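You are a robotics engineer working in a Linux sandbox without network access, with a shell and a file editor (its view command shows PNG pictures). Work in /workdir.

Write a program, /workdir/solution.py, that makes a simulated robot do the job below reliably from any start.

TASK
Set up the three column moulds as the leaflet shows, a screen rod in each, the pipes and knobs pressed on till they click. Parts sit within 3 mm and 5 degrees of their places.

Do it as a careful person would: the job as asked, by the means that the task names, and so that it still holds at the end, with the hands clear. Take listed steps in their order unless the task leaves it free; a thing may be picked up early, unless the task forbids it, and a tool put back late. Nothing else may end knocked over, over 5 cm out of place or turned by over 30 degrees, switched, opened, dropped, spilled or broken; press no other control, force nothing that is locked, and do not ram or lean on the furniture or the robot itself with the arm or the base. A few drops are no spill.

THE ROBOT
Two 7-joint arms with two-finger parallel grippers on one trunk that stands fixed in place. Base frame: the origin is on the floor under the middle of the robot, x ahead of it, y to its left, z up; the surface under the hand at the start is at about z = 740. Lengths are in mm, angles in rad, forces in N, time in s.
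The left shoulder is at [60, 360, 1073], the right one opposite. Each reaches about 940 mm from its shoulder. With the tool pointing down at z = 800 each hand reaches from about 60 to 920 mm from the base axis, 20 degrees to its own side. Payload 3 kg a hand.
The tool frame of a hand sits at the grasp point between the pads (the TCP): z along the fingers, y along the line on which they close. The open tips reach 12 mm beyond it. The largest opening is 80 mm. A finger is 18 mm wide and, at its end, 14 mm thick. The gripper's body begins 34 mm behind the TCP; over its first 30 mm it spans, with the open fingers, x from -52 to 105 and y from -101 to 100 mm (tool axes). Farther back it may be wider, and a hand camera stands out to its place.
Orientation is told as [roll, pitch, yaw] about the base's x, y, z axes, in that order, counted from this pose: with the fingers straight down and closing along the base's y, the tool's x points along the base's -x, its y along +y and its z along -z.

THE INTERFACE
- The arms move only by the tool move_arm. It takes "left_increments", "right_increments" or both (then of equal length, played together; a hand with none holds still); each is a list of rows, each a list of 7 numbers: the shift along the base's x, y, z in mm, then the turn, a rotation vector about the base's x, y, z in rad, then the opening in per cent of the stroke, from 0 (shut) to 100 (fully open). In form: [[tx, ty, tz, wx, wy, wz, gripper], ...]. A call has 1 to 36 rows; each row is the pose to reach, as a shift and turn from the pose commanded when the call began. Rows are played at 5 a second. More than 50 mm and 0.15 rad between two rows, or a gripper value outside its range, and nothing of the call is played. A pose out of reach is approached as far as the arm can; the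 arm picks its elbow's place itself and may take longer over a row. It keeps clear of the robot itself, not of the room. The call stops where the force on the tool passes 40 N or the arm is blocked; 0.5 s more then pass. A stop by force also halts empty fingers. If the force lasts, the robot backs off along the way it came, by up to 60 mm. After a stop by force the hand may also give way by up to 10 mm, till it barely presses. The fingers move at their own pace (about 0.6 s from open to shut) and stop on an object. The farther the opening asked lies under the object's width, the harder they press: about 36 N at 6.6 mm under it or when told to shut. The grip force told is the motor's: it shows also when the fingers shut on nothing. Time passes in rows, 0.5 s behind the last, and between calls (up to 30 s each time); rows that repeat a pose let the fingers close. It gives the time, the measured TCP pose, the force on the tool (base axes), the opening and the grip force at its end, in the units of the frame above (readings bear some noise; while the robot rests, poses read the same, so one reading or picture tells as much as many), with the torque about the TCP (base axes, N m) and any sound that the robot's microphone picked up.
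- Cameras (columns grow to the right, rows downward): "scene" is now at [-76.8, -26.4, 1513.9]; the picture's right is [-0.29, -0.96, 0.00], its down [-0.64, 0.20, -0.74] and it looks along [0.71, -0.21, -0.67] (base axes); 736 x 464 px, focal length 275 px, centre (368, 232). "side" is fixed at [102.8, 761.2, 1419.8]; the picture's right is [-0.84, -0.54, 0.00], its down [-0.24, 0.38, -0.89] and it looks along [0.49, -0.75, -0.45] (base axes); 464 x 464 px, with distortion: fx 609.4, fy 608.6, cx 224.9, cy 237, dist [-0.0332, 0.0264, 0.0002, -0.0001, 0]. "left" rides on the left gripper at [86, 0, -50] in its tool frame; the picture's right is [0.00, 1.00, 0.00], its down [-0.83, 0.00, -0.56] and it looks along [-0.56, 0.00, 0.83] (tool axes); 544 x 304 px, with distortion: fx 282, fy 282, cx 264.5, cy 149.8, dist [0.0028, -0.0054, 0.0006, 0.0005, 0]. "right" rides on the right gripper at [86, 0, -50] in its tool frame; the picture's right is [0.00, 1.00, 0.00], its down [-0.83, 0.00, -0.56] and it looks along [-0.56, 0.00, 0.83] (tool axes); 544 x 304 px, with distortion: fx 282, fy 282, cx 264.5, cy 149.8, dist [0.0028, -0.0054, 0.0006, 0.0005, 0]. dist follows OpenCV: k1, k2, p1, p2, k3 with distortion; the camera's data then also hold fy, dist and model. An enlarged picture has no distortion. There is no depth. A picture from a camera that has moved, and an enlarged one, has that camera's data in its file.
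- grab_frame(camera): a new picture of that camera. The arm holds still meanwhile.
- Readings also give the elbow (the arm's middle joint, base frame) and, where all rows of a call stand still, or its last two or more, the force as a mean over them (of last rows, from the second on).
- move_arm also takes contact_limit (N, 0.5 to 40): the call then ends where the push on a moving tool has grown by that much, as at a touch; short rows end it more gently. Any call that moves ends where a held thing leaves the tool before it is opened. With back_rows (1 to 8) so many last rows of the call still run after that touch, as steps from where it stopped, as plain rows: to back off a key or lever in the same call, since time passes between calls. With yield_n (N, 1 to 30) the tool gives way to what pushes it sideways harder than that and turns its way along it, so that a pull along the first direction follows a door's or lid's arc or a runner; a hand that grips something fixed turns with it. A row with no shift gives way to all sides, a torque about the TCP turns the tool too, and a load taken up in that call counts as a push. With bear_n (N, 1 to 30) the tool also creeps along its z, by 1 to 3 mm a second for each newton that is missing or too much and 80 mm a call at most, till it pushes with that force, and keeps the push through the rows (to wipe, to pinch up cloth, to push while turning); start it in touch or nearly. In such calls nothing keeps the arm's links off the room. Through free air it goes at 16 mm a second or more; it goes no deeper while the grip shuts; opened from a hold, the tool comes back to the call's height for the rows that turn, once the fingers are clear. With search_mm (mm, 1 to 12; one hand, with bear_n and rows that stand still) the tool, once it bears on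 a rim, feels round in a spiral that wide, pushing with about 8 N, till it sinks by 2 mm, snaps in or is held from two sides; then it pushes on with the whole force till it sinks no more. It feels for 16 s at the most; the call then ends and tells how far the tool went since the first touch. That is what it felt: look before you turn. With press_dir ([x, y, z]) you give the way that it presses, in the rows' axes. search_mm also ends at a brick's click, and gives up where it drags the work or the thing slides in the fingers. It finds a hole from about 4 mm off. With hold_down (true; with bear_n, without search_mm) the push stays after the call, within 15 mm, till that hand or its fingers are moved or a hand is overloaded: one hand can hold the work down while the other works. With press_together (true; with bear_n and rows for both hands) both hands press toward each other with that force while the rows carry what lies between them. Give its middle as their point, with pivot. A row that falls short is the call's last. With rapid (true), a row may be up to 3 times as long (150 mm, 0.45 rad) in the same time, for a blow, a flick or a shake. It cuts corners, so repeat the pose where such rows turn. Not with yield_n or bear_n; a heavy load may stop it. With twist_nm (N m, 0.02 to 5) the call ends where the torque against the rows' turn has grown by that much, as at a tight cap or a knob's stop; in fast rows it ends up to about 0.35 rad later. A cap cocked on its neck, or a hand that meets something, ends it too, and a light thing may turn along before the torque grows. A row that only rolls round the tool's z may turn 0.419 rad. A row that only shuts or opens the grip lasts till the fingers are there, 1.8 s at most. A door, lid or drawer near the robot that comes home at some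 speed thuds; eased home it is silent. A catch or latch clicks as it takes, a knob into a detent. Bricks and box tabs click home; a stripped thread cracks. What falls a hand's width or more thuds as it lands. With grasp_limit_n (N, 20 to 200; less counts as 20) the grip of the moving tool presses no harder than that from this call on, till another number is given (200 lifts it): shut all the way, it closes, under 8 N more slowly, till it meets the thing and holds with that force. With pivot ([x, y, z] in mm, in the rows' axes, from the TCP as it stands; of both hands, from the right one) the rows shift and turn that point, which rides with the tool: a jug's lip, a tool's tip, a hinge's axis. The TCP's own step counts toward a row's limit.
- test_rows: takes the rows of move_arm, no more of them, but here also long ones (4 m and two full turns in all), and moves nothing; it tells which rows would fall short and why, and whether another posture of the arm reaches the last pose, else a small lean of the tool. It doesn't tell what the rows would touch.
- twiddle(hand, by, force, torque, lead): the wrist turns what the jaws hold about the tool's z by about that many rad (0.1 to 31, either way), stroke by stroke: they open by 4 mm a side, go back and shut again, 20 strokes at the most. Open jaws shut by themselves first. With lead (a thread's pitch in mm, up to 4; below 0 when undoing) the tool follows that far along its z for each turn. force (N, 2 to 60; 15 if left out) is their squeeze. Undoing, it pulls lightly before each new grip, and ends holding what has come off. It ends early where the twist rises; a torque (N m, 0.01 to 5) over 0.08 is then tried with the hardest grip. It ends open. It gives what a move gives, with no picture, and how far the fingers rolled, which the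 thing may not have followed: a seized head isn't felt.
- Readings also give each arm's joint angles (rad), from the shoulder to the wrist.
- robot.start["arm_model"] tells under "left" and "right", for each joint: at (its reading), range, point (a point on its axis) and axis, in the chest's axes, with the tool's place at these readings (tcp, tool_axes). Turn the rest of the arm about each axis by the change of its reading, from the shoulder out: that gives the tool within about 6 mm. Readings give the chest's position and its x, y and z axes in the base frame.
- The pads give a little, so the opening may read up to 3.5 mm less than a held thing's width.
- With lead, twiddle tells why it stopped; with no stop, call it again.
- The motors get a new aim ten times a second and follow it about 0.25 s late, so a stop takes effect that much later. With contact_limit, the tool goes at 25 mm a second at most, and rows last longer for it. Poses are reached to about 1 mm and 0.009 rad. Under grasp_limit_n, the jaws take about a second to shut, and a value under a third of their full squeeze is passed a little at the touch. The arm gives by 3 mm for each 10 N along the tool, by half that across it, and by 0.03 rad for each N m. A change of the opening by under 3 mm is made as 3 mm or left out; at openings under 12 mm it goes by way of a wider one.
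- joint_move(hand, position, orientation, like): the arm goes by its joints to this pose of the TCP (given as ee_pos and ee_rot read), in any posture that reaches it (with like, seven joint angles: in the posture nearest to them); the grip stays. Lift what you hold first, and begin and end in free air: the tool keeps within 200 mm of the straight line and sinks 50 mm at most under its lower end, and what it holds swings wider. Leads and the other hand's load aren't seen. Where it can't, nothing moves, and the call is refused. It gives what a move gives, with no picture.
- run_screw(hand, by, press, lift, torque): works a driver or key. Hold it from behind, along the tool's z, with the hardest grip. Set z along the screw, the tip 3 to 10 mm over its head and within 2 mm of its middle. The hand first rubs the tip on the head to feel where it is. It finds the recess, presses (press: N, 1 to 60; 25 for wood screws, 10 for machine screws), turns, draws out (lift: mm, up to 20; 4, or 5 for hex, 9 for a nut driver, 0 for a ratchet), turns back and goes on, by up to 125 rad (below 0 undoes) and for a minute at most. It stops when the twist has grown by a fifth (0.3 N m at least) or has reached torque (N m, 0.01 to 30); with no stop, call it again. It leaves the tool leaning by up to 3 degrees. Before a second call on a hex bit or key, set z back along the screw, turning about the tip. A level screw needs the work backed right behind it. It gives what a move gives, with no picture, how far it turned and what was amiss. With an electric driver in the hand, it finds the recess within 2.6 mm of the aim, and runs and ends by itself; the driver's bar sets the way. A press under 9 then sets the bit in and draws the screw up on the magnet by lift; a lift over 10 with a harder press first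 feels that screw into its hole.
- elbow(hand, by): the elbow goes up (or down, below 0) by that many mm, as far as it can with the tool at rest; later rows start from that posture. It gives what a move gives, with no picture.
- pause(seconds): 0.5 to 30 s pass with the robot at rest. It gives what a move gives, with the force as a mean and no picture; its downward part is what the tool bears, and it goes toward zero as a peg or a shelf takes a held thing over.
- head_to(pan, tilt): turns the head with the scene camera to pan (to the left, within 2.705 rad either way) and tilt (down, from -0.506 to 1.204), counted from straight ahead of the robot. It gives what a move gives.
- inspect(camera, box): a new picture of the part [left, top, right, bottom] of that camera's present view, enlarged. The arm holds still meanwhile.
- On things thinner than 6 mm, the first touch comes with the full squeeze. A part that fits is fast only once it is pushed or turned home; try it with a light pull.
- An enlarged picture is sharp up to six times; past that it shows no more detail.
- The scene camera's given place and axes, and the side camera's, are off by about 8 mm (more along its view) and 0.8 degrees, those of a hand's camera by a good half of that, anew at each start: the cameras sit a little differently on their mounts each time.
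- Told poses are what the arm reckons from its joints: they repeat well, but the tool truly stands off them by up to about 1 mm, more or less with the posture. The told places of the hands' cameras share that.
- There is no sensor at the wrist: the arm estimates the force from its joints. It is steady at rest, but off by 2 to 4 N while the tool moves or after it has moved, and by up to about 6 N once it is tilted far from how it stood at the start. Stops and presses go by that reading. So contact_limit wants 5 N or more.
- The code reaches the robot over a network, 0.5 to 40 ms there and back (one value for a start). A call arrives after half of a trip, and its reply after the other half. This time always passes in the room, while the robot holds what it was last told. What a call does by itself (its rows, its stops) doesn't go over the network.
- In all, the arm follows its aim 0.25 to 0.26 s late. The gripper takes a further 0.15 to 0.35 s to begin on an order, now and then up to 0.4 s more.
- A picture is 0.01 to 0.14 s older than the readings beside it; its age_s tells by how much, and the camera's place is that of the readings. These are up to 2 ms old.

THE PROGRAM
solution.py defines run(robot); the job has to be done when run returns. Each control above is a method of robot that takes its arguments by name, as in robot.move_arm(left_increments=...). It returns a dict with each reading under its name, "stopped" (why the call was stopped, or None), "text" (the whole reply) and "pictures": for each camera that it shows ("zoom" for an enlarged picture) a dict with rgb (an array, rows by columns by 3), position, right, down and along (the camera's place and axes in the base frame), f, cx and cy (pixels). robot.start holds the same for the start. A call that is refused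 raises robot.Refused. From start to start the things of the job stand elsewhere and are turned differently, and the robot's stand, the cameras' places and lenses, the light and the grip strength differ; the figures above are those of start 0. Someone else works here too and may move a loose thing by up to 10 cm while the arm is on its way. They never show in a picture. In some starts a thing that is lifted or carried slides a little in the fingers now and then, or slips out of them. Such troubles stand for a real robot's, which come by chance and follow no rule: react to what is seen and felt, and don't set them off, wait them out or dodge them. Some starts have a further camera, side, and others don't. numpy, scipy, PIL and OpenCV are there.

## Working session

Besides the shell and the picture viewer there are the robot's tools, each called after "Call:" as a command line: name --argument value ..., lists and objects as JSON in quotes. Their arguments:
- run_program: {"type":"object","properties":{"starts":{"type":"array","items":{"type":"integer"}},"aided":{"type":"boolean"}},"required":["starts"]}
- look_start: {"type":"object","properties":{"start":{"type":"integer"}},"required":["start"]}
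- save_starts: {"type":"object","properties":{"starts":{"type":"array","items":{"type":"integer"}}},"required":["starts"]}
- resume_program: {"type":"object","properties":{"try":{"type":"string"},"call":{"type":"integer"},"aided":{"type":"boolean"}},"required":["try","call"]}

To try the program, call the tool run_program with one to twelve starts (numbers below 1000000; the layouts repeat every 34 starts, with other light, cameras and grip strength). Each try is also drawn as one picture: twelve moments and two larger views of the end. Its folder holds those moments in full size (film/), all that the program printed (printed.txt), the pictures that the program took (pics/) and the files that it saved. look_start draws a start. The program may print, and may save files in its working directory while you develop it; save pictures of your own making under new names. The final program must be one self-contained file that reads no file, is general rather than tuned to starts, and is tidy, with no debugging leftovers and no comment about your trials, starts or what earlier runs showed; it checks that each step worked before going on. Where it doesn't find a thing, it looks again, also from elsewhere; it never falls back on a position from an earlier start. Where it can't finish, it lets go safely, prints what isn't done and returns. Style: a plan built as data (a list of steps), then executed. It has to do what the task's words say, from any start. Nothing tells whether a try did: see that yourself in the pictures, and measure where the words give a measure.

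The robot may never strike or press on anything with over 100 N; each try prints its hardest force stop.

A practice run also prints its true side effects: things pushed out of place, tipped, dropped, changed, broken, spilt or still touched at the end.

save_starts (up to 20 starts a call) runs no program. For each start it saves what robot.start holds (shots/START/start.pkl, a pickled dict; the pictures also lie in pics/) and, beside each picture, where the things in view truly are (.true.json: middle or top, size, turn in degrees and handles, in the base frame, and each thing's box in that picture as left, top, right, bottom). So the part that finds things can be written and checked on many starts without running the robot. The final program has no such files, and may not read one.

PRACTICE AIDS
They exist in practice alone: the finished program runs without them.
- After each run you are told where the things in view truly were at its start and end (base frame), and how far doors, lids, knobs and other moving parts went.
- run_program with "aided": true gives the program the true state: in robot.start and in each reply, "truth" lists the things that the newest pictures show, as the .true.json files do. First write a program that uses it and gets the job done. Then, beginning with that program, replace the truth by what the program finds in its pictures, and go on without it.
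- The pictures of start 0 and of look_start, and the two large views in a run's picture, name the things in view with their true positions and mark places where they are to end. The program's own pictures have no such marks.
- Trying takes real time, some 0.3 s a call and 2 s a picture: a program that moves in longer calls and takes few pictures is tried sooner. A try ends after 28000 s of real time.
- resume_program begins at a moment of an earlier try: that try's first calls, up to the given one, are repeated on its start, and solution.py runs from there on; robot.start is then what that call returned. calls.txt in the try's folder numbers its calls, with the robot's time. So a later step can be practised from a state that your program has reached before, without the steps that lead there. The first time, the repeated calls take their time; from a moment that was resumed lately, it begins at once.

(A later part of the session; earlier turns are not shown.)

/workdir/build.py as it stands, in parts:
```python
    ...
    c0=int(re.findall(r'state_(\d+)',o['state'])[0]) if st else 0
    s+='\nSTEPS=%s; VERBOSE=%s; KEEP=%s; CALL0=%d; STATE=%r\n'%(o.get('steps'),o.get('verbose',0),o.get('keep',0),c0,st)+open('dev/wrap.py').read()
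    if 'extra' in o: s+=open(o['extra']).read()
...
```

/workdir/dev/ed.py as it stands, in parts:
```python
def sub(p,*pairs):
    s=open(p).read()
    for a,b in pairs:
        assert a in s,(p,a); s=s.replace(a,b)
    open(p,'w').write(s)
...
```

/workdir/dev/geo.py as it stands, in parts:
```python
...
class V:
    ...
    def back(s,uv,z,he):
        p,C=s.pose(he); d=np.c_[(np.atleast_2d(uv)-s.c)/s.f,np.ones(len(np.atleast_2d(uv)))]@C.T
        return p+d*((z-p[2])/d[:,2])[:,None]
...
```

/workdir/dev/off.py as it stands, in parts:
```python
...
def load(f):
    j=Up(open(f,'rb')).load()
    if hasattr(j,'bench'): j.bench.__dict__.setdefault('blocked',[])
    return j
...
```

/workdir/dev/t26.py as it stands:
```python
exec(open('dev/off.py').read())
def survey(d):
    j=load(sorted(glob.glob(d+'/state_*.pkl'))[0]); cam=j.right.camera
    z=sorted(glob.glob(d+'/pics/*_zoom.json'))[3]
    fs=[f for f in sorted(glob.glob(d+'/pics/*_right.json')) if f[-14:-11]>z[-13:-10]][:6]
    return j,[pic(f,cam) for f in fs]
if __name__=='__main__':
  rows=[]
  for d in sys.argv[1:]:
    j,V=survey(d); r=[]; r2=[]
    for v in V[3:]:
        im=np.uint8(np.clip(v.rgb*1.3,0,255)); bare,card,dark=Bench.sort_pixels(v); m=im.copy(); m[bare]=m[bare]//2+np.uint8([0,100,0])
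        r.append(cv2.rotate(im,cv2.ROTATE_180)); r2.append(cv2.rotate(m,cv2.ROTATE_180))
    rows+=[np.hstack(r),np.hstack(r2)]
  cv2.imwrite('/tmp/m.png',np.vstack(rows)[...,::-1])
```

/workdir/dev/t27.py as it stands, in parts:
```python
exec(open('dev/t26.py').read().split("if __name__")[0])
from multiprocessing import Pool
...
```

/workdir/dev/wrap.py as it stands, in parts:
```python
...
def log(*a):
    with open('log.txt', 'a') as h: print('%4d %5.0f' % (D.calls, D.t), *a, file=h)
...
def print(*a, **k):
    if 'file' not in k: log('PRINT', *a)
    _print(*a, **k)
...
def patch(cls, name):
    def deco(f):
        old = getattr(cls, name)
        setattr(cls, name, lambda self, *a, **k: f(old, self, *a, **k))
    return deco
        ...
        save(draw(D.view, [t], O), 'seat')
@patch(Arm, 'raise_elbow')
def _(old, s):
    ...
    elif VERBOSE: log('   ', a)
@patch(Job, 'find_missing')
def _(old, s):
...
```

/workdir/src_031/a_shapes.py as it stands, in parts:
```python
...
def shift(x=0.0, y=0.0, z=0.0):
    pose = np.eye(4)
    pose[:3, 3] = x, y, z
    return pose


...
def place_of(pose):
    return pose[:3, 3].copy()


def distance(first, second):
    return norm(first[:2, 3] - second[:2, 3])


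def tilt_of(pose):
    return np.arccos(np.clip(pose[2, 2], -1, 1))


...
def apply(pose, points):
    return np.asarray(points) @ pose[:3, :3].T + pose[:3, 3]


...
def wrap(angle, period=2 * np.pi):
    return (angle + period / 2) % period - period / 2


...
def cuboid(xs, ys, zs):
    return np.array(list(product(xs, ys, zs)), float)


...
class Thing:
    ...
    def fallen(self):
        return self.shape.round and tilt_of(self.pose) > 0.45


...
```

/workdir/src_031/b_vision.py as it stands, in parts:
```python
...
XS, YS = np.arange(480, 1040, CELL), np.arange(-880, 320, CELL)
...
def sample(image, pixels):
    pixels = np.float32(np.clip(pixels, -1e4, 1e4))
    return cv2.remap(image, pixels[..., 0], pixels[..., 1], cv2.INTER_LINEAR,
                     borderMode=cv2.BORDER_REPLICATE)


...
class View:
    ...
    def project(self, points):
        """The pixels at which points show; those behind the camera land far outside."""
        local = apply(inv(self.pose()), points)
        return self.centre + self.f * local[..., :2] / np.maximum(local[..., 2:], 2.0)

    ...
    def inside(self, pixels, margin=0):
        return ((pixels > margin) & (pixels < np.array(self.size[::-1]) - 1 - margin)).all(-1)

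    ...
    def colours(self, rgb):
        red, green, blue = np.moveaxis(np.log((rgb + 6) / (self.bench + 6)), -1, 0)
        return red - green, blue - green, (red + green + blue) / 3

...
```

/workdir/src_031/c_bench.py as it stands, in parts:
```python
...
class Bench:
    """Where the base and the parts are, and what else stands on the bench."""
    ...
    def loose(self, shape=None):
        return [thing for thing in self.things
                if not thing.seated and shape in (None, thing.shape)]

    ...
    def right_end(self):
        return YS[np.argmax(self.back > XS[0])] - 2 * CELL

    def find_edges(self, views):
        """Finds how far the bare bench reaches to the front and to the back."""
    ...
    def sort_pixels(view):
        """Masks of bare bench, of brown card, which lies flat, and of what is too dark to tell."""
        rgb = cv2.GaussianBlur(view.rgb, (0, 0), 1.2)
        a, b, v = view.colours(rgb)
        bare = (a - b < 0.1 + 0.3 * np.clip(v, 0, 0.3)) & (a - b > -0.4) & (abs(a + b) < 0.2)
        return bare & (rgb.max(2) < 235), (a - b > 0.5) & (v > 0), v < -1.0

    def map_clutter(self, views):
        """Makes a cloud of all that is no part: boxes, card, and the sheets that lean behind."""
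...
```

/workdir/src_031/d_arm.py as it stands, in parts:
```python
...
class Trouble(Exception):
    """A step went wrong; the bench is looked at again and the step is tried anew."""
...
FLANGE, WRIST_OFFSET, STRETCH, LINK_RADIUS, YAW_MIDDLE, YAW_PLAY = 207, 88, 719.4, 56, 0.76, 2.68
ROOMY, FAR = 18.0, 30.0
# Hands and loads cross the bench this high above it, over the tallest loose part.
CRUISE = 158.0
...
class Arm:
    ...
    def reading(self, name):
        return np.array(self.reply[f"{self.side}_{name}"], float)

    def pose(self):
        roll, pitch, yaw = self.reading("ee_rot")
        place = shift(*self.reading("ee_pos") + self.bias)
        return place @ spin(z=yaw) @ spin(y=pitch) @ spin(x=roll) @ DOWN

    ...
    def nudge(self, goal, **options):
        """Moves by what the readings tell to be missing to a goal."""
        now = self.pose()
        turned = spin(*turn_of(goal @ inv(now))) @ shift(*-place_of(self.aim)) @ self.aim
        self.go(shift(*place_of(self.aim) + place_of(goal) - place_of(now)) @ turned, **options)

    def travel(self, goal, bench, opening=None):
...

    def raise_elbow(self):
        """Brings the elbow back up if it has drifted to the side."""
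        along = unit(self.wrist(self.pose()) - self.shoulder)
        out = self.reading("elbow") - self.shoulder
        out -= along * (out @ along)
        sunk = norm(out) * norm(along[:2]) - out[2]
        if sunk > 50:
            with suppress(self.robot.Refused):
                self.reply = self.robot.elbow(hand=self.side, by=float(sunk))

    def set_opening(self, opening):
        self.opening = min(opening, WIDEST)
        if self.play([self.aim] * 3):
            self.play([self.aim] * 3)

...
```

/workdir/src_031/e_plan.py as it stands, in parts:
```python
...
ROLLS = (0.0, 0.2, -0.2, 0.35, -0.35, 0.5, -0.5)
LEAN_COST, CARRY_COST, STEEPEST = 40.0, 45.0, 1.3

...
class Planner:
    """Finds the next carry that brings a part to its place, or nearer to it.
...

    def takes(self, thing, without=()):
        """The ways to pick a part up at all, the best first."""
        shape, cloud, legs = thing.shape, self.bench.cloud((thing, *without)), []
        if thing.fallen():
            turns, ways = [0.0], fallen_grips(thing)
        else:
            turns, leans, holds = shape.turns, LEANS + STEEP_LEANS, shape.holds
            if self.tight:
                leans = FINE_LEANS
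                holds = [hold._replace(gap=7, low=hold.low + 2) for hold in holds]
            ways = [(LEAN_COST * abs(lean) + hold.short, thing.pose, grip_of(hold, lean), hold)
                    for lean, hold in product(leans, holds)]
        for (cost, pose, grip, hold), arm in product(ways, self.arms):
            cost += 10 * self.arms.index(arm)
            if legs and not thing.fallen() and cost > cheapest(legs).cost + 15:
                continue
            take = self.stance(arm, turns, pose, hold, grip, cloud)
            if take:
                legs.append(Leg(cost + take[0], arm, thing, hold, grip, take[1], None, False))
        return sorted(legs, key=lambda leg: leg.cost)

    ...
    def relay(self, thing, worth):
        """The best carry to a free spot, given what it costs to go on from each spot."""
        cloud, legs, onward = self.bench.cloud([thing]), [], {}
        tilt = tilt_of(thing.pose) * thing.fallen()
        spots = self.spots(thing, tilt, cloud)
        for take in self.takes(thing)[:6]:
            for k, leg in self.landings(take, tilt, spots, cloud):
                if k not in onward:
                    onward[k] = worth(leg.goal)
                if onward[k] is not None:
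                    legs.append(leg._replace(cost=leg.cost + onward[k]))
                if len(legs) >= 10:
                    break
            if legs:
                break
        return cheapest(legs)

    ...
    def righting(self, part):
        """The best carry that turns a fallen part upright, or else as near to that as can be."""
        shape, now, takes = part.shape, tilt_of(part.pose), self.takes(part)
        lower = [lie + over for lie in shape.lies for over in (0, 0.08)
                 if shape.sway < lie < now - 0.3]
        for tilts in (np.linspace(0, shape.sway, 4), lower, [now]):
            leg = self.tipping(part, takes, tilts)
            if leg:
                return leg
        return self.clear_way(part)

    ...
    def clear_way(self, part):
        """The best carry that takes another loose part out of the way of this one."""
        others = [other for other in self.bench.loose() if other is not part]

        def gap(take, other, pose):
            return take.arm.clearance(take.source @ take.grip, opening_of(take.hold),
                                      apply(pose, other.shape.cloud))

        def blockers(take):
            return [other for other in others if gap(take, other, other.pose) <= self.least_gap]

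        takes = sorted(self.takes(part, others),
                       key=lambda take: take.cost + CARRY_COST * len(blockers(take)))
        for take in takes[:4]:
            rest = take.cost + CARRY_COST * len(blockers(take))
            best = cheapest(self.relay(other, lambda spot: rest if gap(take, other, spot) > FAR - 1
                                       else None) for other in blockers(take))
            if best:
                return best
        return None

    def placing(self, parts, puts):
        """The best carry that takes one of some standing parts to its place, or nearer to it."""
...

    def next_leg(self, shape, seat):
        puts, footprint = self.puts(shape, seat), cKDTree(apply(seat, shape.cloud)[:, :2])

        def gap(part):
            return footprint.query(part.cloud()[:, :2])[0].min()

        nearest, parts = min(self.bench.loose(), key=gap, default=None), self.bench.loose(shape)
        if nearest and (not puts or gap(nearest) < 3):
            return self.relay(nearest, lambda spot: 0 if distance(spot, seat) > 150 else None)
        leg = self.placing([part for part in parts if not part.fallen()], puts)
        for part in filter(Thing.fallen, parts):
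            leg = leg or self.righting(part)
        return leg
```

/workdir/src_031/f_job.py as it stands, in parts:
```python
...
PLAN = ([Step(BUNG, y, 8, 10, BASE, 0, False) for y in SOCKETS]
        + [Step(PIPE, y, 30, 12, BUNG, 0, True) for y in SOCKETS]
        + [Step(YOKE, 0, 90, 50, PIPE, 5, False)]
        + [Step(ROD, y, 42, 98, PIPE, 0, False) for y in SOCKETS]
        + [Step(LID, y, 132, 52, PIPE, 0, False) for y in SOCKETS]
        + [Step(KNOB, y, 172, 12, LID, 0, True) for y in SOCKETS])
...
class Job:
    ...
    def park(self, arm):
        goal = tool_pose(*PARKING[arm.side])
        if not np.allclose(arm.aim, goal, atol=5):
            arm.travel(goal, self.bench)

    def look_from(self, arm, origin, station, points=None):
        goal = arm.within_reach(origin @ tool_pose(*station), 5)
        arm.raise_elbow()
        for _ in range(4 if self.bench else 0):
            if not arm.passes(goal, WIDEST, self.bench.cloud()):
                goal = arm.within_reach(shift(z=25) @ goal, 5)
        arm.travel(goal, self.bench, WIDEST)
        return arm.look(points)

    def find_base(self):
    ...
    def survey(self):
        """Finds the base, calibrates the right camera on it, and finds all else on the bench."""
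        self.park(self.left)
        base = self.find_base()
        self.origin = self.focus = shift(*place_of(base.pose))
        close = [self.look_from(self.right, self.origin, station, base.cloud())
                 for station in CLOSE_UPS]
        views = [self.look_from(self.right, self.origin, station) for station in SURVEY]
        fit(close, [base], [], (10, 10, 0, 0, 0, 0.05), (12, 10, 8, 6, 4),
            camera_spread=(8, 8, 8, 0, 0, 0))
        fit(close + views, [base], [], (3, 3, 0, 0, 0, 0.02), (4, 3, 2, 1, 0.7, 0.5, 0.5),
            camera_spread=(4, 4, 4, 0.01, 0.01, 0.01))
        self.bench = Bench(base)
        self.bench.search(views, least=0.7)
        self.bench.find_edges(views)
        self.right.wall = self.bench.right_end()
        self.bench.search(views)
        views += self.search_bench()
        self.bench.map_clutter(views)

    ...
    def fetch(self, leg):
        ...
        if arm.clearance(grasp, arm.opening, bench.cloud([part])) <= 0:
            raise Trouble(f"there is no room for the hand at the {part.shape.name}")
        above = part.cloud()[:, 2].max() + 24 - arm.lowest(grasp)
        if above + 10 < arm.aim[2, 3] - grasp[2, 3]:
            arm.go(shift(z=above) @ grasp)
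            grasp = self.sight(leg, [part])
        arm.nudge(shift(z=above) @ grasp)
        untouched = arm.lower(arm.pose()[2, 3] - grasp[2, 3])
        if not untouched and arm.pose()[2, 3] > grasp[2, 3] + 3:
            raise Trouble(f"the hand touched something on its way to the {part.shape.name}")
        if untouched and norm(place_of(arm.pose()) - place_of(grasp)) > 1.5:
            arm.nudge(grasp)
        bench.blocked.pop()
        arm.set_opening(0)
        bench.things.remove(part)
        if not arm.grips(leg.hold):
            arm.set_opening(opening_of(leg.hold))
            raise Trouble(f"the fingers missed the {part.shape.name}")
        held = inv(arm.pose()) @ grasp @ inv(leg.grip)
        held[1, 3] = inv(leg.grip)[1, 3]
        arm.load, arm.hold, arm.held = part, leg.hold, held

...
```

Call:
resume_program --try "032_start26" --call 316

```text
start 26: the program ran to its end; ended at 492 s after 5 calls; force stops 0; side effects: none; picture: runs/034_start26/film.png
truly, at the start (base frame, mm): foot bung middle [606.0, 1.0, 757.0], turned -111.0 degrees; flower screen rod middle [671.0, -515.0, 811.0], turned -87.0 degrees; guide lid middle [643.0, -654.0, 750.0], turned -105.0 degrees; foot bung middle [748.0, 7.0, 757.0], turned -81.0 degrees; flower screen rod middle [751.0, -527.0, 811.0], turned -104.0 degrees; guide lid middle [734.0, -628.0, 750.0], turned -55.0 degrees; foot bung middle [869.0, -22.0, 757.0], turned -82.0 degrees; flower screen rod middle [818.0, -523.0, 811.0], turned -93.0 degrees; guide lid middle [830.0, -649.0, 750.0], turned -101.0 degrees; pipe yoke middle [712.0, -319.0, 745.0], turned -77.0 degrees; mould pipe middle [649.0, -79.0, 795.0], turned 11.0 degrees; pull knob middle [598.0, -221.0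, 751.0], turned 6.0 degrees; mould pipe middle [744.0, -109.0, 795.0], turned -13.0 degrees; pull knob middle [587.0, -318.0, 751.0], turned 5.0 degrees; mould pipe middle [859.0, -128.0, 795.0], turned -6.0 degrees; pull knob middle [616.0, -437.0, 751.0], turned -3.0 degrees
truly, at the end (base frame, mm): foot bung middle [825.0, -230.0, 765.0], turned -42.0 degrees; flower screen rod middle [825.0, -230.0, 853.0], turned -65.0 degrees; guide lid middle [825.0, -230.0, 882.0], turned -47.0 degrees; foot bung middle [825.0, -311.0, 765.0], turned 33.0 degrees; flower screen rod middle [826.0, -311.0, 853.0], turned -74.0 degrees; guide lid middle [826.0, -311.0, 882.0], turned 0.0 degrees; foot bung middle [825.0, -389.0, 765.0], turned -173.0 degrees; flower screen rod middle [824.0, -389.0, 853.0], turned -57.0 degrees; guide lid middle [830.0, -649.0, 750.0], turned -101.0 degrees; pipe yoke middle [824.0, -310.0, 835.0], turned -90.0 degrees; mould pipe middle [825.0, -311.0, 825.0], turned 29.0 degrees; pull knob middle [598.0, -221.0, 751.0], turned 6.0 degrees; mould pipe middle [825.0, -230.0, 825.0], turned 8.0 degrees; pull knob middle [587.0, -318.0, 751.0], turned 5.0 degrees; mould pipe middle [825.0, -389.0, 825.0], turned -89.0 degrees; pull knob middle [616.0, -437.0, 751.0], turned -3.0 degrees
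start [ 826.4 -646.2  780.4] [-0.   -0.33 -0.41] q [-2.85 -1.74  1.64  1.05  1.81  1.13 -0.4 ] elbow [380.9, -350.8, 1014.0] None
t: 483.0
left_ee_pos: [449.5, 429.8, 1099.1]
left_ee_rot: [-0.004, 0.0, -0.002]
left_force: [0.2, -1.1, -0.5]
left_ft_torque: [0.07, 0.05, -0.05]
left_gripper_width: 61.9
left_gripper_force: 0.2
left_joint angles: [0.0, -0.496, -0.161, 2.487, -0.08, 1.147, -0.11]
left_elbow: [-18.9, 372.9, 1390.0]
right_ee_pos: [826.4, -646.2, 780.4]
right_ee_rot: [-0.003, -0.326, -0.41]
right_force: [-1.7, -1.7, -1.1]
right_ft_torque: [0.12, -0.03, 0.09]
right_gripper_width: 73.6
right_gripper_force: 0.0
right_joint angles: [-2.854, -1.742, 1.635, 1.047, 1.812, 1.126, -0.4]
right_elbow: [380.9, -350.8, 1014.0]
right hand out of reach, approached as far as the arm can: row 1 (row 1: joint 1, 2 at its end (1 
up [ 826.6 -646.3  960.4] [-0.   -0.33 -0.41] q [-2.82 -1.38  1.7   1.13  1.46  1.24 -0.4 ] elbow [381.9, -340.0, 1123.9] None
elbow [ 826.8 -646.1  960.6] [-0.   -0.33 -0.41] q [-2.85 -1.25  1.88  1.13  1.27  1.13 -0.39] elbow [377.9, -347.1, 1146.9] None
t: 485.3
left_ee_pos: [449.4, 429.8, 1099.2]
left_ee_rot: [-0.004, 0.0, -0.002]
left_force: [-0.4, -1.1, -0.5]
left_ft_torque: [0.18, 0.0, -0.08]
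left_gripper_width: 61.9
left_gripper_force: 0.1
left_joint angles: [0.0, -0.496, -0.161, 2.487, -0.08, 1.147, -0.11]
left_elbow: [-18.9, 372.9, 1390.0]
r
park [ 499.9 -480.2 1079.1] [-0.   -0.33 -0.41] q [-1.53 -1.07  1.09  2.51  1.09  1.15 -0.61] elbow [121.8, -97.9, 1258.0] None
elbow [ 500.3 -480.1 1078.9] [-0.   -0.33 -0.41] q [-0.47 -0.44  0.21  2.6   0.06  0.65  0.11] elbow [13.2, -317.1, 1393.0] None
joint [ 499.9 -480.2 1080.7] [ 0. -0. -0.] q [-0.28 -0.28  0.01  2.35  0.01  1.07 -0.27] elbow [51.8, -357.1, 1399.0] None
491.6 t: 491.6
left_ee_pos: [449.4, 429.9, 1099.2]
left_ee_rot: [-0.004, 0.0, -0.002]
left_force: [-0.2, -0.8, -1.2]
left_ft_torque: [0.17, -0.04, -0.05]
left_gripper_width: 61.9
left_gripper_force: 0.1
left_joint angles: [0.0, -0.496, -0.161, 2.487, -0.08, 1.147, -0.11]
left_elbow: [-18.9, 372.9, 1390.0]
right_ee_pos: [499.9, -480.2, 1080.7]
right_ee_rot: [0.0, -0.004, -0.002]
right_force: [-0.6, -2.5,
```

```bash
cd /workdir && python - <<'E'
import sys; sys.path.insert(0,'dev')
from ed import *
s=open('src/d_arm.py').read()
a=s.index("    def raise_elbow(self):"); b=s.index("    def set_opening")
s=s[:a]+'''    def twist(self):
        """How far the upper arm has rolled; the more, the sooner the shoulder meets its stops."""
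        return abs(self.reading("joint angles")[2])

    def untwist(self):
        """Goes back to the posture with the elbow on top; the tool has to be in free air."""
        with suppress(self.robot.Refused):
            if self.twist() > 1.0:
                self.reply = self.robot.elbow(hand=self.side, by=200.0)
            self.reply = self.robot.joint_move(
                hand=self.side, position=self.reading("ee_pos").tolist(),
                orientation=self.reading("ee_rot").tolist(), like=ELBOW_UP)
        self.aim = self.pose()

'''+s[b:]
s=s.replace("ROOMY, FAR = 18.0, 30.0\n","ELBOW_UP = [-0.25, -0.3, 0.0, 2.4, 0.0, 1.1, -0.25]\nROOMY, FAR = 18.0, 30.0\n")
open('src/d_arm.py','w').write(s)
sub('src/f_job.py',
("""            arm.travel(goal, self.bench)

    def look_from""","""            arm.travel(goal, self.bench)
        if arm.twist() > 0.3:
            arm.untwist()

    def keep_posture(self, arm):
        if arm.twist() > 0.95:
            self.park(arm)

    def look_from"""),
("""        arm.raise_elbow()
        for _ in range(4""","""        self.keep_posture(arm)
        for _ in range(4"""),
("""        arm.raise_elbow()
        bench.blocked""","""        self.keep_posture(arm)
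        bench.blocked"""),
("""        self.park(self.left)
        base = self.find_base()""","""        self.park(self.left)
        self.park(self.right)
        base = self.find_base()"""),
("""        if not untouched and arm.pose()[2, 3] > grasp[2, 3] + 3:
            raise Trouble(f"the hand touched something on its way to the {part.shape.name}")
        if untouched and norm(place_of(arm.pose()) - place_of(grasp)) > 1.5:
            arm.nudge(grasp)
        bench.blocked.pop()
""","""        if untouched and norm(place_of(arm.pose()) - place_of(grasp)) > 1.5:
            arm.nudge(grasp)
        if arm.pose()[2, 3] > grasp[2, 3] + 3:
            raise Trouble(f"the hand did not get down to the {part.shape.name}")
"""),
("""        held = inv(arm.pose()) @ grasp""","""        bench.blocked.pop()
        held = inv(arm.pose()) @ grasp"""))
sub('src/e_plan.py',
('''    def takes(self, thing, without=()):
        """The ways to pick a part up at all, the best first."""
        shape, cloud, legs = thing.shape, self.bench.cloud((thing, *without)), []
''','''    def takes(self, thing, cloud):
        """The ways to pick a part up at all, the best first."""
        shape, legs = thing.shape, []
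'''),
("for take in self.takes(thing)[:6]:","for take in self.takes(thing, cloud)[:6]:"),
("""        shape, now, takes = part.shape, tilt_of(part.pose), self.takes(part)
""","""        shape, now = part.shape, tilt_of(part.pose)
        takes = self.takes(part, self.bench.cloud([part]))
"""),
("takes = sorted(self.takes(part, others),","takes = sorted(self.takes(part, self.bench.cloud(self.bench.loose())),"),
("""    def next_leg(self, shape, seat):
        puts, footprint = self.puts(shape, seat), cKDTree(apply(seat, shape.cloud)[:, :2])

        def gap(part):
            return footprint.query(part.cloud()[:, :2])[0].min()

        nearest, parts = min(self.bench.loose(), key=gap, default=None), self.bench.loose(shape)
        if nearest and (not puts or gap(nearest) < 3):
            return self.relay(nearest, lambda spot: 0 if distance(spot, seat) > 150 else None)
        leg = self.placing([part for part in parts if not part.fallen()], puts)
""",'''    def shut_in(self, shape, seat):
        """The loose parts that a hand could no longer get at with a part in this seat."""
        now = self.bench.cloud(self.bench.loose())
        then = np.vstack([now, apply(seat, shape.cloud)])
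        return [part for part in self.bench.loose() if distance(part.pose, seat) < NEAR_SEAT
                and not self.takes(part, then) and self.takes(part, now)]

    def next_leg(self, shape, seat):
        puts, footprint = self.puts(shape, seat), cKDTree(apply(seat, shape.cloud)[:, :2])

        def gap(part):
            return footprint.query(part.cloud()[:, :2])[0].min()

        def take_away(part):
            return self.relay(part, lambda spot: 0 if distance(spot, seat) > NEAR_SEAT else None)

        nearest, parts = min(self.bench.loose(), key=gap, default=None), self.bench.loose(shape)
        if nearest and (not puts or gap(nearest) < 3):
            return take_away(nearest)
        standing, leg = [part for part in parts if not part.fallen()], None
        for part in self.shut_in(shape, seat):
            leg = leg or (self.placing([part], puts) if part in standing
                          else take_away(part) or self.clear_way(part))
        leg = leg or self.placing(standing, puts)
'''),
("LEAN_COST, CARRY_COST, STEEPEST = 40.0, 45.0, 1.3","LEAN_COST, CARRY_COST, STEEPEST, NEAR_SEAT = 40.0, 45.0, 1.3, 170.0"))
s=open('dev/wrap.py').read()
a=s.index("@patch(Arm, 'raise_elbow')"); b=s.index("@patch(Job, 'find_missing')")
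s=s[:a]+'''@patch(Arm, 'untwist')
def _(old, s):
    q, p = s.reading('joint angles'), s.pose(); old(s)
    log('   UNTWIST', s.side, q, '>', s.reading('joint angles'), 'tool moved', place_of(s.pose()) - place_of(p))
@patch(Planner, 'shut_in')
def _(old, s, *a):
    r = old(s, *a)
    if r: log('   SHUT IN', [(t.shape.name, place_of(t.pose)[:2]) for t in r])
    return r
'''+s[b:]
open('dev/wrap.py','w').write(s)
E
cat > dev/t33.py <<'E'
exec(open('dev/off.py').read())
# offline plan of the whole job from the first state of runs
from multiprocessing import Pool
def one(d):
    j=load(sorted(glob.glob(d+'/state_*.pkl'))[0]); b=j.bench; out=''; t0=time.time(); n=0
    for step in PLAN:
        seat=shift(z=step.drop)@j.seat(step)
        for _ in range(6):
            P=Planner(b,j.arms); si=P.shut_in(step.shape,seat)
            if si: out+=' SHUT(%s:%s)'%(step.shape.name,[(t.shape.name,*place_of(t.pose)[:2].astype(int).tolist()) for t in si])
            leg=P.next_leg(step.shape,seat)
            if leg is None: out+=' tight'; leg=Planner(b,j.arms,True).next_leg(step.shape,seat)
            if leg is None: return d+out+' NONE '+step.shape.name
            leg.thing.pose=leg.goal
            if leg.final: leg.thing.seated=True; break
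            out+=' '+leg.arm.side[0]+':'+leg.thing.shape.name
        else: return d+out+' LOOP'
    return '%s %.0fs %s'%(d,time.time()-t0,out)
with Pool(2) as p: print('\n'.join(p.map(one,sys.argv[1:])))
E
python dev/t33.py runs/033_start26 runs/033_start27 runs/031_*
```

```text
runs/033_start26 15s  r:pipe r:pipe r:yoke
runs/033_start27 13s  SHUT(pipe:[('pipe', 894, -187)]) r:yoke
runs/031_start71 16s  l:bung r:yoke
runs/031_start72 13s  l:bung r:yoke
runs/031_start74 26s  l:bung l:bung r:yoke
runs/031_start75 21s  r:pipe r:yoke
runs/031_start76 13s  r:pipe r:yoke
runs/031_start77 27s  l:bung l:bung r:yoke
runs/031_start78 14s  l:bung r:yoke
runs/031_start83 l:bung r:yoke tight NONE knob
runs/031_start84 18s  r:pipe l:bung r:yoke
runs/031_start85 15s  l:bung r:yoke
runs/031_start86 10s  r:yoke
runs/031_start87 15s  r:pipe l:bung r:yoke
```

```bash
cd /workdir && grep survey runs/031_start83/log.txt | cut -c1-200; python - <<'E'
import sys; sys.path.insert(0,'dev')
from ed import *
sub('src/c_bench.py',("return bare & (rgb.max(2) < 235),","return bare & (rgb.min(2) < 220),"))
E
cat > dev/t34.py <<'E'
exec(open('dev/t26.py').read().split("if __name__")[0])
from multiprocessing import Pool
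def comps(b):
    c=b.clutter; top=c[(c[:,2]==812)]; g=np.zeros((len(XS)//4+1,len(YS)//4+1),bool)
    hi={(p[0],p[1]) for p in c[c[:,2]>812]}
    for p in top:
        i,j=int((p[0]-XS[0])/8),int((p[1]-YS[0])/8)
        if (p[0],p[1]) not in hi and p[0]<b.back[4*j]+8 and b.back[4*j]>500: g[i,j]=1
    L,n=ndimage.label(g); return ['x%d-%d y%d-%d'%(XS[0]+8*s[0].start,XS[0]+8*s[0].stop-8,YS[0]+8*s[1].start,YS[0]+8*s[1].stop-8) for s in ndimage.find_objects(L)]
def one(d):
    try: j,V=survey(d)
    except Exception as e: return None
    b=j.bench; nb=Bench(b.base); nb.things=b.things; nb.find_edges(V); nb.map_clutter(V)
    return '%s %s %s end %d back %s'%(d[5:].replace('_start','/'),j.right.camera.bench.astype(int),comps(nb),nb.right_end(),' '.join('%d'%nb.back[int((y-YS[0])/2)] for y in (-500,-300,0,150)))
if __name__=='__main__':
  with Pool(2) as p: print('\n'.join(filter(None,p.map(one,sys.argv[1:]))))
E
python dev/t34.py runs/033_* runs/031_* runs/027_* runs/022_*
```

```text
  23    28 survey cpu 10 base [ 825.66 -309.87  740.  ] [ 0.  0. -0.] cam [-0.92 -0.19  7.69] [ 1. -4. -5.] missing []
033/26 [ 89 103 109] ['x656-800 y72-192'] end -792 back 898 886 932 932
033/27 [115 127 132] ['x656-800 y80-192', 'x936-936 y-248--248', 'x976-976 y-136--136', 'x992-992 y-240--240'] end -792 back 896 890 932 930
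033/28 [162 191 215] ['x656-800 y80-192', 'x976-976 y-216--216', 'x984-984 y-136--136'] end -790 back 920 932 934 934
031/71 [110 118 119] ['x656-800 y80-192'] end -788 back 886 870 928 930
031/72 [89 97 96] ['x656-800 y72-192', 'x952-952 y-592--592'] end -790 back 902 890 930 930
031/74 [114 127 133] ['x656-800 y72-192'] end -790 back 916 892 930 930
031/75 [129 137 133] ['x720-792 y80-192', 'x944-1032 y-168--144', 'x960-960 y-200--200', 'x992-992 y-784--784'] end -790 back 916 918 930 928
031/76 [ 86  94 102] ['x664-800 y80-192'] end -792 back 914 890 930 930
031/77 [ 90 108 122] ['x656-800 y80-192', 'x888-1000 y-208--168', 'x984-984 y-136--136'] end -792 back 892 914 930 932
031/78 [106 118 121] ['x656-800 y80-192', 'x992-992 y-784--784', 'x1032-1032 y-232--232'] end -790 back 904 898 928 930
031/83 [113 129 134] ['x656-800 y72-192'] end -790 back 914 894 930 932
031/84 [115 124 128] ['x664-800 y80-192'] end -792 back 902 904 930 930
031/85 [ 92 103 111] ['x656-792 y80-192', 'x1008-1008 y-264--264', 'x1024-1024 y-144--144'] end -788 back 922 918 932 932
031/86 [81 93 96] ['x656-800 y80-192', 'x984-984 y-592--592'] end -792 back 936 930 932 932
031/87 [101 116 123] ['x656-800 y80-192'] end -792 back 912 930 932 930
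027/37 [ 94 107 112] ['x656-800 y72-192', 'x936-936 y-600--600'] end -792 back 890 880 930 928
027/40 [85 94 93] ['x656-800 y80-192'] end -792 back 918 892 932 932
027/41 [ 79  95 103] ['x664-800 y80-192'] end -790 back 918 920 930 930
027/43 [148 147 138] ['x720-800 y72-192', 'x888-968 y-208--176'] end -790 back 892 916 932 930
027/45 [114 125 131] ['x656-800 y80-192'] end -790 back 896 904 930 930
027/46 [109 121 123] ['x656-800 y80-192', 'x936-936 y-216--216'] end -792 back 894 888 930 928
027/47 [100 118 123] ['x656-800 y72-192'] end -792 back 900 886 932 932
027/68 [104 120 127] ['x656-800 y80-192', 'x880-984 y-216--184'] end -790 back 882 900 930 932
027/69 [115 129 139] ['x656-800 y80-192', 'x968-968 y-208--208'] end -792 back 900 920 932 934
027/70 [116 129 135] ['x664-800 y72-192'] end -792 back 880 868 930 930
027/73 [ 93 103 111] ['x656-800 y80-192'] end -792 back 906 900 932 932
027/82 [100 115 120] ['x656-800 y80-192'] end -790 back 910 906 930 928
022/34 [121 141 152] ['x656-800 y80-192', 'x936-1032 y-176--136'] end -792 back 884 900 932 932
022/35 [112 135 151] ['x656-800 y80-192', 'x976-976 y-136--136'] end -792 back 900 920 930 932
022/36 [134 145 144] ['x664-800 y72-192', 'x944-1032 y-176--144'] end -790 back 880 870 930 930
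022/38 [109 129 140] ['x656-800 y72-192'] end -790 back 900 890 928 928
022/42 [ 86  99 109] ['x656-800 y80-192'] end -792 back 916 892 932 932
022/44 [ 89 104 110] ['x656-800 y80-192', 'x976-976 y-136--136'] end -790 back 906 898 930 932
022/48 [114 125 130] ['x656-800 y80-192'] end -790 back 912 906 932 932
022/49 [117 131 137] ['x664-800 y80-192'] end -792 back 914 894 932 930
022/50 [118 134 144] ['x656-800 y80-192', 'x952-952 y-632--632'] end -790 back 904 906 930 932
022/51 [100 108 112] ['x656-800 y80-192'] end -790 back 930 920 930 930
022/52 [80 93 96] ['x656-800 y80-200'] end -788 back 934 928 928 924
022/53 [103 118 129] ['x664-800 y80-192'] end -794 back 916 932 932 934
```

```bash
cd /workdir && cat > dev/t35.py <<'E'
exec(open('dev/t26.py').read().split("if __name__")[0])
for d in sys.argv[1:]:
    j,V=survey(d); print(d,j.right.camera.bench.astype(int))
    for v in V[3:]:
        rgb=cv2.GaussianBlur(v.rgb,(0,0),1.2); out='   %s'%v.bench.astype(int)
        for name,P in (('label',cuboid(np.arange(665,700,3),np.arange(110,170,4),[812])),('top',cuboid(np.arange(750,790,3),np.arange(100,170,4),[812])),('bench',cuboid(np.arange(860,915,3),np.arange(60,190,4),[740]))):
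            px=v.project(P); px=px[v.inside(px,2)]
            if len(px)<20: continue
            c=sample(rgb,px[None])[0]; a,b,w=v.colours(c)
            out+=' | %s %s a-b %.2f..%.2f v %.2f'%(name,np.percentile(c,70,axis=0).astype(int),*np.percentile(a-b,(10,90)),np.median(w))
        print(out)
E
python dev/t35.py runs/031_start75 runs/027_start43 runs/033_start28 runs/022_start36
```

```text
runs/031_start75 [129 137 133]
   [140 148 144] | label [243 228 204] a-b 0.19..0.23 v 0.40 | top [109 104  91] a-b 0.18..0.21 v -0.35 | bench [148 157 153] a-b -0.01..0.16 v 0.03
   [153 162 158] | label [253 246 219] a-b 0.15..0.22 v 0.39 | top [117 112  98] a-b 0.18..0.21 v -0.37 | bench [159 168 163] a-b -0.01..0.05 v 0.02
   [172 183 177] | label [254 254 253] a-b 0.03..0.10 v 0.35 | top [149 142 125] a-b 0.18..0.21 v -0.25 | bench [193 203 197] a-b -0.00..0.04 v 0.09
runs/027_start43 [148 147 138]
   [150 148 139] | label [253 237 204] a-b 0.12..0.22 v 0.42 | top [115 102  85] a-b 0.20..0.23 v -0.37 | bench [156 153 143] a-b -0.00..0.21 v 0.01
   [152 151 142] | label [253 246 210] a-b 0.10..0.20 v 0.43 | top [117 103  86] a-b 0.20..0.23 v -0.37 | bench [159 157 147] a-b -0.00..0.09 v 0.02
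   [141 140 131] | label [254 235 203] a-b 0.14..0.23 v 0.48 | top [119 104  87] a-b 0.20..0.23 v -0.29 | bench [154 151 142] a-b 0.01..0.04 v 0.06
runs/033_start28 [162 191 215]
   [157 186 209] | label [254 254 254] a-b 0.27..0.28 v 0.32 | top [171 183 189] a-b 0.15..0.19 v -0.03 | bench [227 254 254] a-b 0.13..0.18 v 0.28
   [165 195 219] | label [254 254 254] a-b 0.27..0.28 v 0.27 | top [143 154 159] a-b 0.14..0.18 v -0.24 | bench [192 225 252] a-b -0.00..0.05 v 0.13
   [157 185 208] | label [254 254 254] a-b 0.27..0.28 v 0.32 | top [175 186 192] a-b 0.16..0.19 v -0.00 | bench [228 254 254] a-b 0.12..0.18 v 0.28
runs/022_start36 [134 145 144]
   [149 161 161] | label [252 242 220] a-b 0.20..0.24 v 0.37 | top [116 112 101] a-b 0.18..0.21 v -0.36 | bench [159 171 171] a-b -0.01..0.17 v 0.04
   [154 167 166] | label [253 248 224] a-b 0.18..0.23 v 0.37 | top [117 113 102] a-b 0.18..0.21 v -0.38 | bench [162 173 173] a-b -0.01..0.06 v 0.03
   [152 165 164] | label [254 254 237] a-b 0.13..0.22 v 0.41 | top [130 125 113] a-b 0.18..0.21 v -0.27 | bench [170 182 182] a-b 0.00..0.04 v 0.09
```

```bash
cd /workdir && python - <<'E'
import sys; sys.path.insert(0,'dev')
from ed import *
sub('src/c_bench.py',("return bare & (rgb.min(2) < 220),","return bare & (rgb[..., 0] < 238),"))
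sub('dev/t34.py',("and p[0]<b.back[4*j]+8","and p[0]<875"))
E
python dev/t34.py runs/033_* runs/031_* runs/027_* runs/022_* | sed -E 's/ \[[ 0-9]+\]//; s/ end.*//' | paste -sd' ' | sed "s/\['//g; s/'\]/;/g"
```

```text
033/26 x656-800 y72-192; 033/27 x656-800 y80-192; 033/28 x656-800 y80-192; 031/71 x656-800 y80-192; 031/72 x656-800 y72-192; 031/74 x656-800 y72-192; 031/75 x664-792 y80-192; 031/76 x664-800 y80-192; 031/77 x656-800 y80-192; 031/78 x656-800 y80-192; 031/83 x656-800 y72-192; 031/84 x664-800 y80-192; 031/85 x656-792 y80-192; 031/86 x656-800 y80-192; 031/87 x656-800 y80-192; 027/37 x656-800 y72-192; 027/40 x656-800 y80-192; 027/41 x664-800 y80-192; 027/43 x664-800 y72-192; 027/45 x656-800 y80-192; 027/46 x656-800 y80-192; 027/47 x656-800 y72-192; 027/68 x656-800 y80-192; 027/69 x656-800 y80-192; 027/70 x672-800 y72-192; 027/73 x656-800 y80-192; 027/82 x656-800 y80-192; 022/34 x656-800 y80-192; 022/35 x656-800 y80-192; 022/36 x656-800 y72-192; 022/38 x656-800 y72-192; 022/42 x656-800 y80-192; 022/44 x656-800 y80-192; 022/48 x656-800 y80-192; 022/49 x664-800 y80-192; 022/50 x656-800 y80-192; 022/51 x656-800 y80-192; 022/52 x656-800 y80-200; 022/53 x664-800 y80-192;
```

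Call:
save_starts --starts '[102,103,104,105,106,107,108,109,110,111,112,113,114,115,116,117,118,119,120,121]'

```text
shots/102: start.pkl, pics/000_scene.true.json, pics/000_right.true.json, pics/000_left.true.json, pics/000_side.true.json
shots/103: start.pkl, pics/000_scene.true.json, pics/000_right.true.json, pics/000_left.true.json, pics/000_side.true.json
shots/104: start.pkl, pics/000_scene.true.json, pics/000_right.true.json, pics/000_left.true.json, pics/000_side.true.json
shots/105: start.pkl, pics/000_scene.true.json, pics/000_right.true.json, pics/000_left.true.json, pics/000_side.true.json
shots/106: start.pkl, pics/000_scene.true.json, pics/000_right.true.json, pics/000_left.true.json, pics/000_side.true.json
shots/107: start.pkl, pics/000_scene.true.json, pics/000_right.true.json, pics/000_left.true.json, pics/000_side.true.json
shots/108: start.pkl, pics/000_scene.true.json, pics/000_right.true.json, pics/000_left.true.json, pics/000_side.true.json
shots/109: start.pkl, pics/000_scene.true.json, pics/000_right.true.json, pics/000_left.true.json, pics/000_side.true.json
shots/110: start.pkl, pics/000_scene.true.json, pics/000_right.true.json, pics/000_left.true.json, pics/000_side.true.json
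shots/111: start.pkl, pics/000_scene.true.json, pics/000_right.true.json, pics/000_left.true.json, pics/000_side.true.json
shots/112: start.pkl, pics/000_scene.true.json, pics/000_right.true.json, pics/000_left.true.json, pics/000_side.true.json
shots/113: start.pkl, pics/000_scene.true.json, pics/000_right.true.json, pics/000_left.true.json, pics/000_side.true.json
shots/114: start.pkl, pics/000_scene.true.json, pics/000_right.true.json, pics/000_left.true.json, pics/000_side.true.json
shots/115: start.pkl, pics/000_scene.true.json, pics/000_right.true.json, pics/000_left.true.json, pics/000_side.true.json
shots/116: start.pkl, pics/000_scene.true.json, pics/000_right.true.json, pics/000_left.true.json, pics/000_side.true.json
shots/117: start.pkl, pics/000_scene.true.json, pics/000_right.true.json, pics/000_left.true.json, pics/000_side.true.json
shots/118: start.pkl, pics/000_scene.true.json, pics/000_right.true.json, pics/000_left.true.json, pics/000_side.true.json
shots/119: start.pkl, pics/000_scene.true.json, pics/000_right.true.json, pics/000_left.true.json, pics/000_side.true.json
shots/120: start.pkl, pics/000_scene.true.json, pics/000_right.true.json, pics/000_left.true.json, pics/000_side.true.json
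shots/121: start.pkl, pics/000_scene.true.json, pics/000_right.true.json, pics/000_left.true.json, pics/000_side.true.json
```

Call:
save_starts --starts '[122,123,124,125,126,127,128,129,130,131,136,137,138,139,140,141,142,143,144,145]'

```text
shots/122: start.pkl, pics/000_scene.true.json, pics/000_right.true.json, pics/000_left.true.json, pics/000_side.true.json
shots/123: start.pkl, pics/000_scene.true.json, pics/000_right.true.json, pics/000_left.true.json, pics/000_side.true.json
shots/124: start.pkl, pics/000_scene.true.json, pics/000_right.true.json, pics/000_left.true.json, pics/000_side.true.json
shots/125: start.pkl, pics/000_scene.true.json, pics/000_right.true.json, pics/000_left.true.json, pics/000_side.true.json
shots/126: start.pkl, pics/000_scene.true.json, pics/000_right.true.json, pics/000_left.true.json, pics/000_side.true.json
shots/127: start.pkl, pics/000_scene.true.json, pics/000_right.true.json, pics/000_left.true.json, pics/000_side.true.json
shots/128: start.pkl, pics/000_scene.true.json, pics/000_right.true.json, pics/000_left.true.json, pics/000_side.true.json
shots/129: start.pkl, pics/000_scene.true.json, pics/000_right.true.json, pics/000_left.true.json, pics/000_side.true.json
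shots/130: start.pkl, pics/000_scene.true.json, pics/000_right.true.json, pics/000_left.true.json, pics/000_side.true.json
shots/131: start.pkl, pics/000_scene.true.json, pics/000_right.true.json, pics/000_left.true.json, pics/000_side.true.json
shots/136: start.pkl, pics/000_scene.true.json, pics/000_right.true.json, pics/000_left.true.json, pics/000_side.true.json
shots/137: start.pkl, pics/000_scene.true.json, pics/000_right.true.json, pics/000_left.true.json, pics/000_side.true.json
shots/138: start.pkl, pics/000_scene.true.json, pics/000_right.true.json, pics/000_left.true.json, pics/000_side.true.json
shots/139: start.pkl, pics/000_scene.true.json, pics/000_right.true.json, pics/000_left.true.json, pics/000_side.true.json
shots/140: start.pkl, pics/000_scene.true.json, pics/000_right.true.json, pics/000_left.true.json, pics/000_side.true.json
shots/141: start.pkl, pics/000_scene.true.json, pics/000_right.true.json, pics/000_left.true.json, pics/000_side.true.json
shots/142: start.pkl, pics/000_scene.true.json, pics/000_right.true.json, pics/000_left.true.json, pics/000_side.true.json
shots/143: start.pkl, pics/000_scene.true.json, pics/000_right.true.json, pics/000_left.true.json, pics/000_side.true.json
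shots/144: start.pkl, pics/000_scene.true.json, pics/000_right.true.json, pics/000_left.true.json, pics/000_side.true.json
shots/145: start.pkl, pics/000_scene.true.json, pics/000_right.true.json, pics/000_left.true.json, pics/000_side.true.json
```

Call:
save_starts --starts '[146,147,148,149,150,151,152,153,154,155,156,157,158,159,160,161,162,163,164,165]'

```text
shots/146: start.pkl, pics/000_scene.true.json, pics/000_right.true.json, pics/000_left.true.json, pics/000_side.true.json
shots/147: start.pkl, pics/000_scene.true.json, pics/000_right.true.json, pics/000_left.true.json, pics/000_side.true.json
shots/148: start.pkl, pics/000_scene.true.json, pics/000_right.true.json, pics/000_left.true.json, pics/000_side.true.json
shots/149: start.pkl, pics/000_scene.true.json, pics/000_right.true.json, pics/000_left.true.json, pics/000_side.true.json
shots/150: start.pkl, pics/000_scene.true.json, pics/000_right.true.json, pics/000_left.true.json, pics/000_side.true.json
shots/151: start.pkl, pics/000_scene.true.json, pics/000_right.true.json, pics/000_left.true.json, pics/000_side.true.json
shots/152: start.pkl, pics/000_scene.true.json, pics/000_right.true.json, pics/000_left.true.json, pics/000_side.true.json
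shots/153: start.pkl, pics/000_scene.true.json, pics/000_right.true.json, pics/000_left.true.json, pics/000_side.true.json
shots/154: start.pkl, pics/000_scene.true.json, pics/000_right.true.json, pics/000_left.true.json, pics/000_side.true.json
shots/155: start.pkl, pics/000_scene.true.json, pics/000_right.true.json, pics/000_left.true.json, pics/000_side.true.json
shots/156: start.pkl, pics/000_scene.true.json, pics/000_right.true.json, pics/000_left.true.json, pics/000_side.true.json
shots/157: start.pkl, pics/000_scene.true.json, pics/000_right.true.json, pics/000_left.true.json, pics/000_side.true.json
shots/158: start.pkl, pics/000_scene.true.json, pics/000_right.true.json, pics/000_left.true.json, pics/000_side.true.json
shots/159: start.pkl, pics/000_scene.true.json, pics/000_right.true.json, pics/000_left.true.json, pics/000_side.true.json
shots/160: start.pkl, pics/000_scene.true.json, pics/000_right.true.json, pics/000_left.true.json, pics/000_side.true.json
shots/161: start.pkl, pics/000_scene.true.json, pics/000_right.true.json, pics/000_left.true.json, pics/000_side.true.json
shots/162: start.pkl, pics/000_scene.true.json, pics/000_right.true.json, pics/000_left.true.json, pics/000_side.true.json
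shots/163: start.pkl, pics/000_scene.true.json, pics/000_right.true.json, pics/000_left.true.json, pics/000_side.true.json
shots/164: start.pkl, pics/000_scene.true.json, pics/000_right.true.json, pics/000_left.true.json, pics/000_side.true.json
shots/165: start.pkl, pics/000_scene.true.json, pics/000_right.true.json, pics/000_left.true.json, pics/000_side.true.json
```

Call:
save_starts --starts '[170,171,172,173,174,175,176,177,178,179,180,181,182,183,184,185,186,187,188,189]'

```text
shots/170: start.pkl, pics/000_scene.true.json, pics/000_right.true.json, pics/000_left.true.json, pics/000_side.true.json
shots/171: start.pkl, pics/000_scene.true.json, pics/000_right.true.json, pics/000_left.true.json, pics/000_side.true.json
shots/172: start.pkl, pics/000_scene.true.json, pics/000_right.true.json, pics/000_left.true.json, pics/000_side.true.json
shots/173: start.pkl, pics/000_scene.true.json, pics/000_right.true.json, pics/000_left.true.json, pics/000_side.true.json
shots/174: start.pkl, pics/000_scene.true.json, pics/000_right.true.json, pics/000_left.true.json, pics/000_side.true.json
shots/175: start.pkl, pics/000_scene.true.json, pics/000_right.true.json, pics/000_left.true.json, pics/000_side.true.json
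shots/176: start.pkl, pics/000_scene.true.json, pics/000_right.true.json, pics/000_left.true.json, pics/000_side.true.json
shots/177: start.pkl, pics/000_scene.true.json, pics/000_right.true.json, pics/000_left.true.json, pics/000_side.true.json
shots/178: start.pkl, pics/000_scene.true.json, pics/000_right.true.json, pics/000_left.true.json, pics/000_side.true.json
shots/179: start.pkl, pics/000_scene.true.json, pics/000_right.true.json, pics/000_left.true.json, pics/000_side.true.json
shots/180: start.pkl, pics/000_scene.true.json, pics/000_right.true.json, pics/000_left.true.json, pics/000_side.true.json
shots/181: start.pkl, pics/000_scene.true.json, pics/000_right.true.json, pics/000_left.true.json, pics/000_side.true.json
shots/182: start.pkl, pics/000_scene.true.json, pics/000_right.true.json, pics/000_left.true.json, pics/000_side.true.json
shots/183: start.pkl, pics/000_scene.true.json, pics/000_right.true.json, pics/000_left.true.json, pics/000_side.true.json
shots/184: start.pkl, pics/000_scene.true.json, pics/000_right.true.json, pics/000_left.true.json, pics/000_side.true.json
shots/185: start.pkl, pics/000_scene.true.json, pics/000_right.true.json, pics/000_left.true.json, pics/000_side.true.json
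shots/186: start.pkl, pics/000_scene.true.json, pics/000_right.true.json, pics/000_left.true.json, pics/000_side.true.json
shots/187: start.pkl, pics/000_scene.true.json, pics/000_right.true.json, pics/000_left.true.json, pics/000_side.true.json
shots/188: start.pkl, pics/000_scene.true.json, pics/000_right.true.json, pics/000_left.true.json, pics/000_side.true.json
shots/189: start.pkl, pics/000_scene.true.json, pics/000_right.true.json, pics/000_left.true.json, pics/000_side.true.json
```

Call:
save_starts --starts '[190,191,192,193,194,195,196,197,198,199,204,205,206,207,208,209,210,211,212,213]'

```text
shots/190: start.pkl, pics/000_scene.true.json, pics/000_right.true.json, pics/000_left.true.json, pics/000_side.true.json
shots/191: start.pkl, pics/000_scene.true.json, pics/000_right.true.json, pics/000_left.true.json, pics/000_side.true.json
shots/192: start.pkl, pics/000_scene.true.json, pics/000_right.true.json, pics/000_left.true.json, pics/000_side.true.json
shots/193: start.pkl, pics/000_scene.true.json, pics/000_right.true.json, pics/000_left.true.json, pics/000_side.true.json
shots/194: start.pkl, pics/000_scene.true.json, pics/000_right.true.json, pics/000_left.true.json, pics/000_side.true.json
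shots/195: start.pkl, pics/000_scene.true.json, pics/000_right.true.json, pics/000_left.true.json, pics/000_side.true.json
shots/196: start.pkl, pics/000_scene.true.json, pics/000_right.true.json, pics/000_left.true.json, pics/000_side.true.json
shots/197: start.pkl, pics/000_scene.true.json, pics/000_right.true.json, pics/000_left.true.json, pics/000_side.true.json
shots/198: start.pkl, pics/000_scene.true.json, pics/000_right.true.json, pics/000_left.true.json, pics/000_side.true.json
shots/199: start.pkl, pics/000_scene.true.json, pics/000_right.true.json, pics/000_left.true.json, pics/000_side.true.json
shots/204: start.pkl, pics/000_scene.true.json, pics/000_right.true.json, pics/000_left.true.json, pics/000_side.true.json
shots/205: start.pkl, pics/000_scene.true.json, pics/000_right.true.json, pics/000_left.true.json, pics/000_side.true.json
shots/206: start.pkl, pics/000_scene.true.json, pics/000_right.true.json, pics/000_left.true.json, pics/000_side.true.json
shots/207: start.pkl, pics/000_scene.true.json, pics/000_right.true.json, pics/000_left.true.json, pics/000_side.true.json
shots/208: start.pkl, pics/000_scene.true.json, pics/000_right.true.json, pics/000_left.true.json, pics/000_side.true.json
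shots/209: start.pkl, pics/000_scene.true.json, pics/000_right.true.json, pics/000_left.true.json, pics/000_side.true.json
shots/210: start.pkl, pics/000_scene.true.json, pics/000_right.true.json, pics/000_left.true.json, pics/000_side.true.json
shots/211: start.pkl, pics/000_scene.true.json, pics/000_right.true.json, pics/000_left.true.json, pics/000_side.true.json
shots/212: start.pkl, pics/000_scene.true.json, pics/000_right.true.json, pics/000_left.true.json, pics/000_side.true.json
shots/213: start.pkl, pics/000_scene.true.json, pics/000_right.true.json, pics/000_left.true.json, pics/000_side.true.json
```

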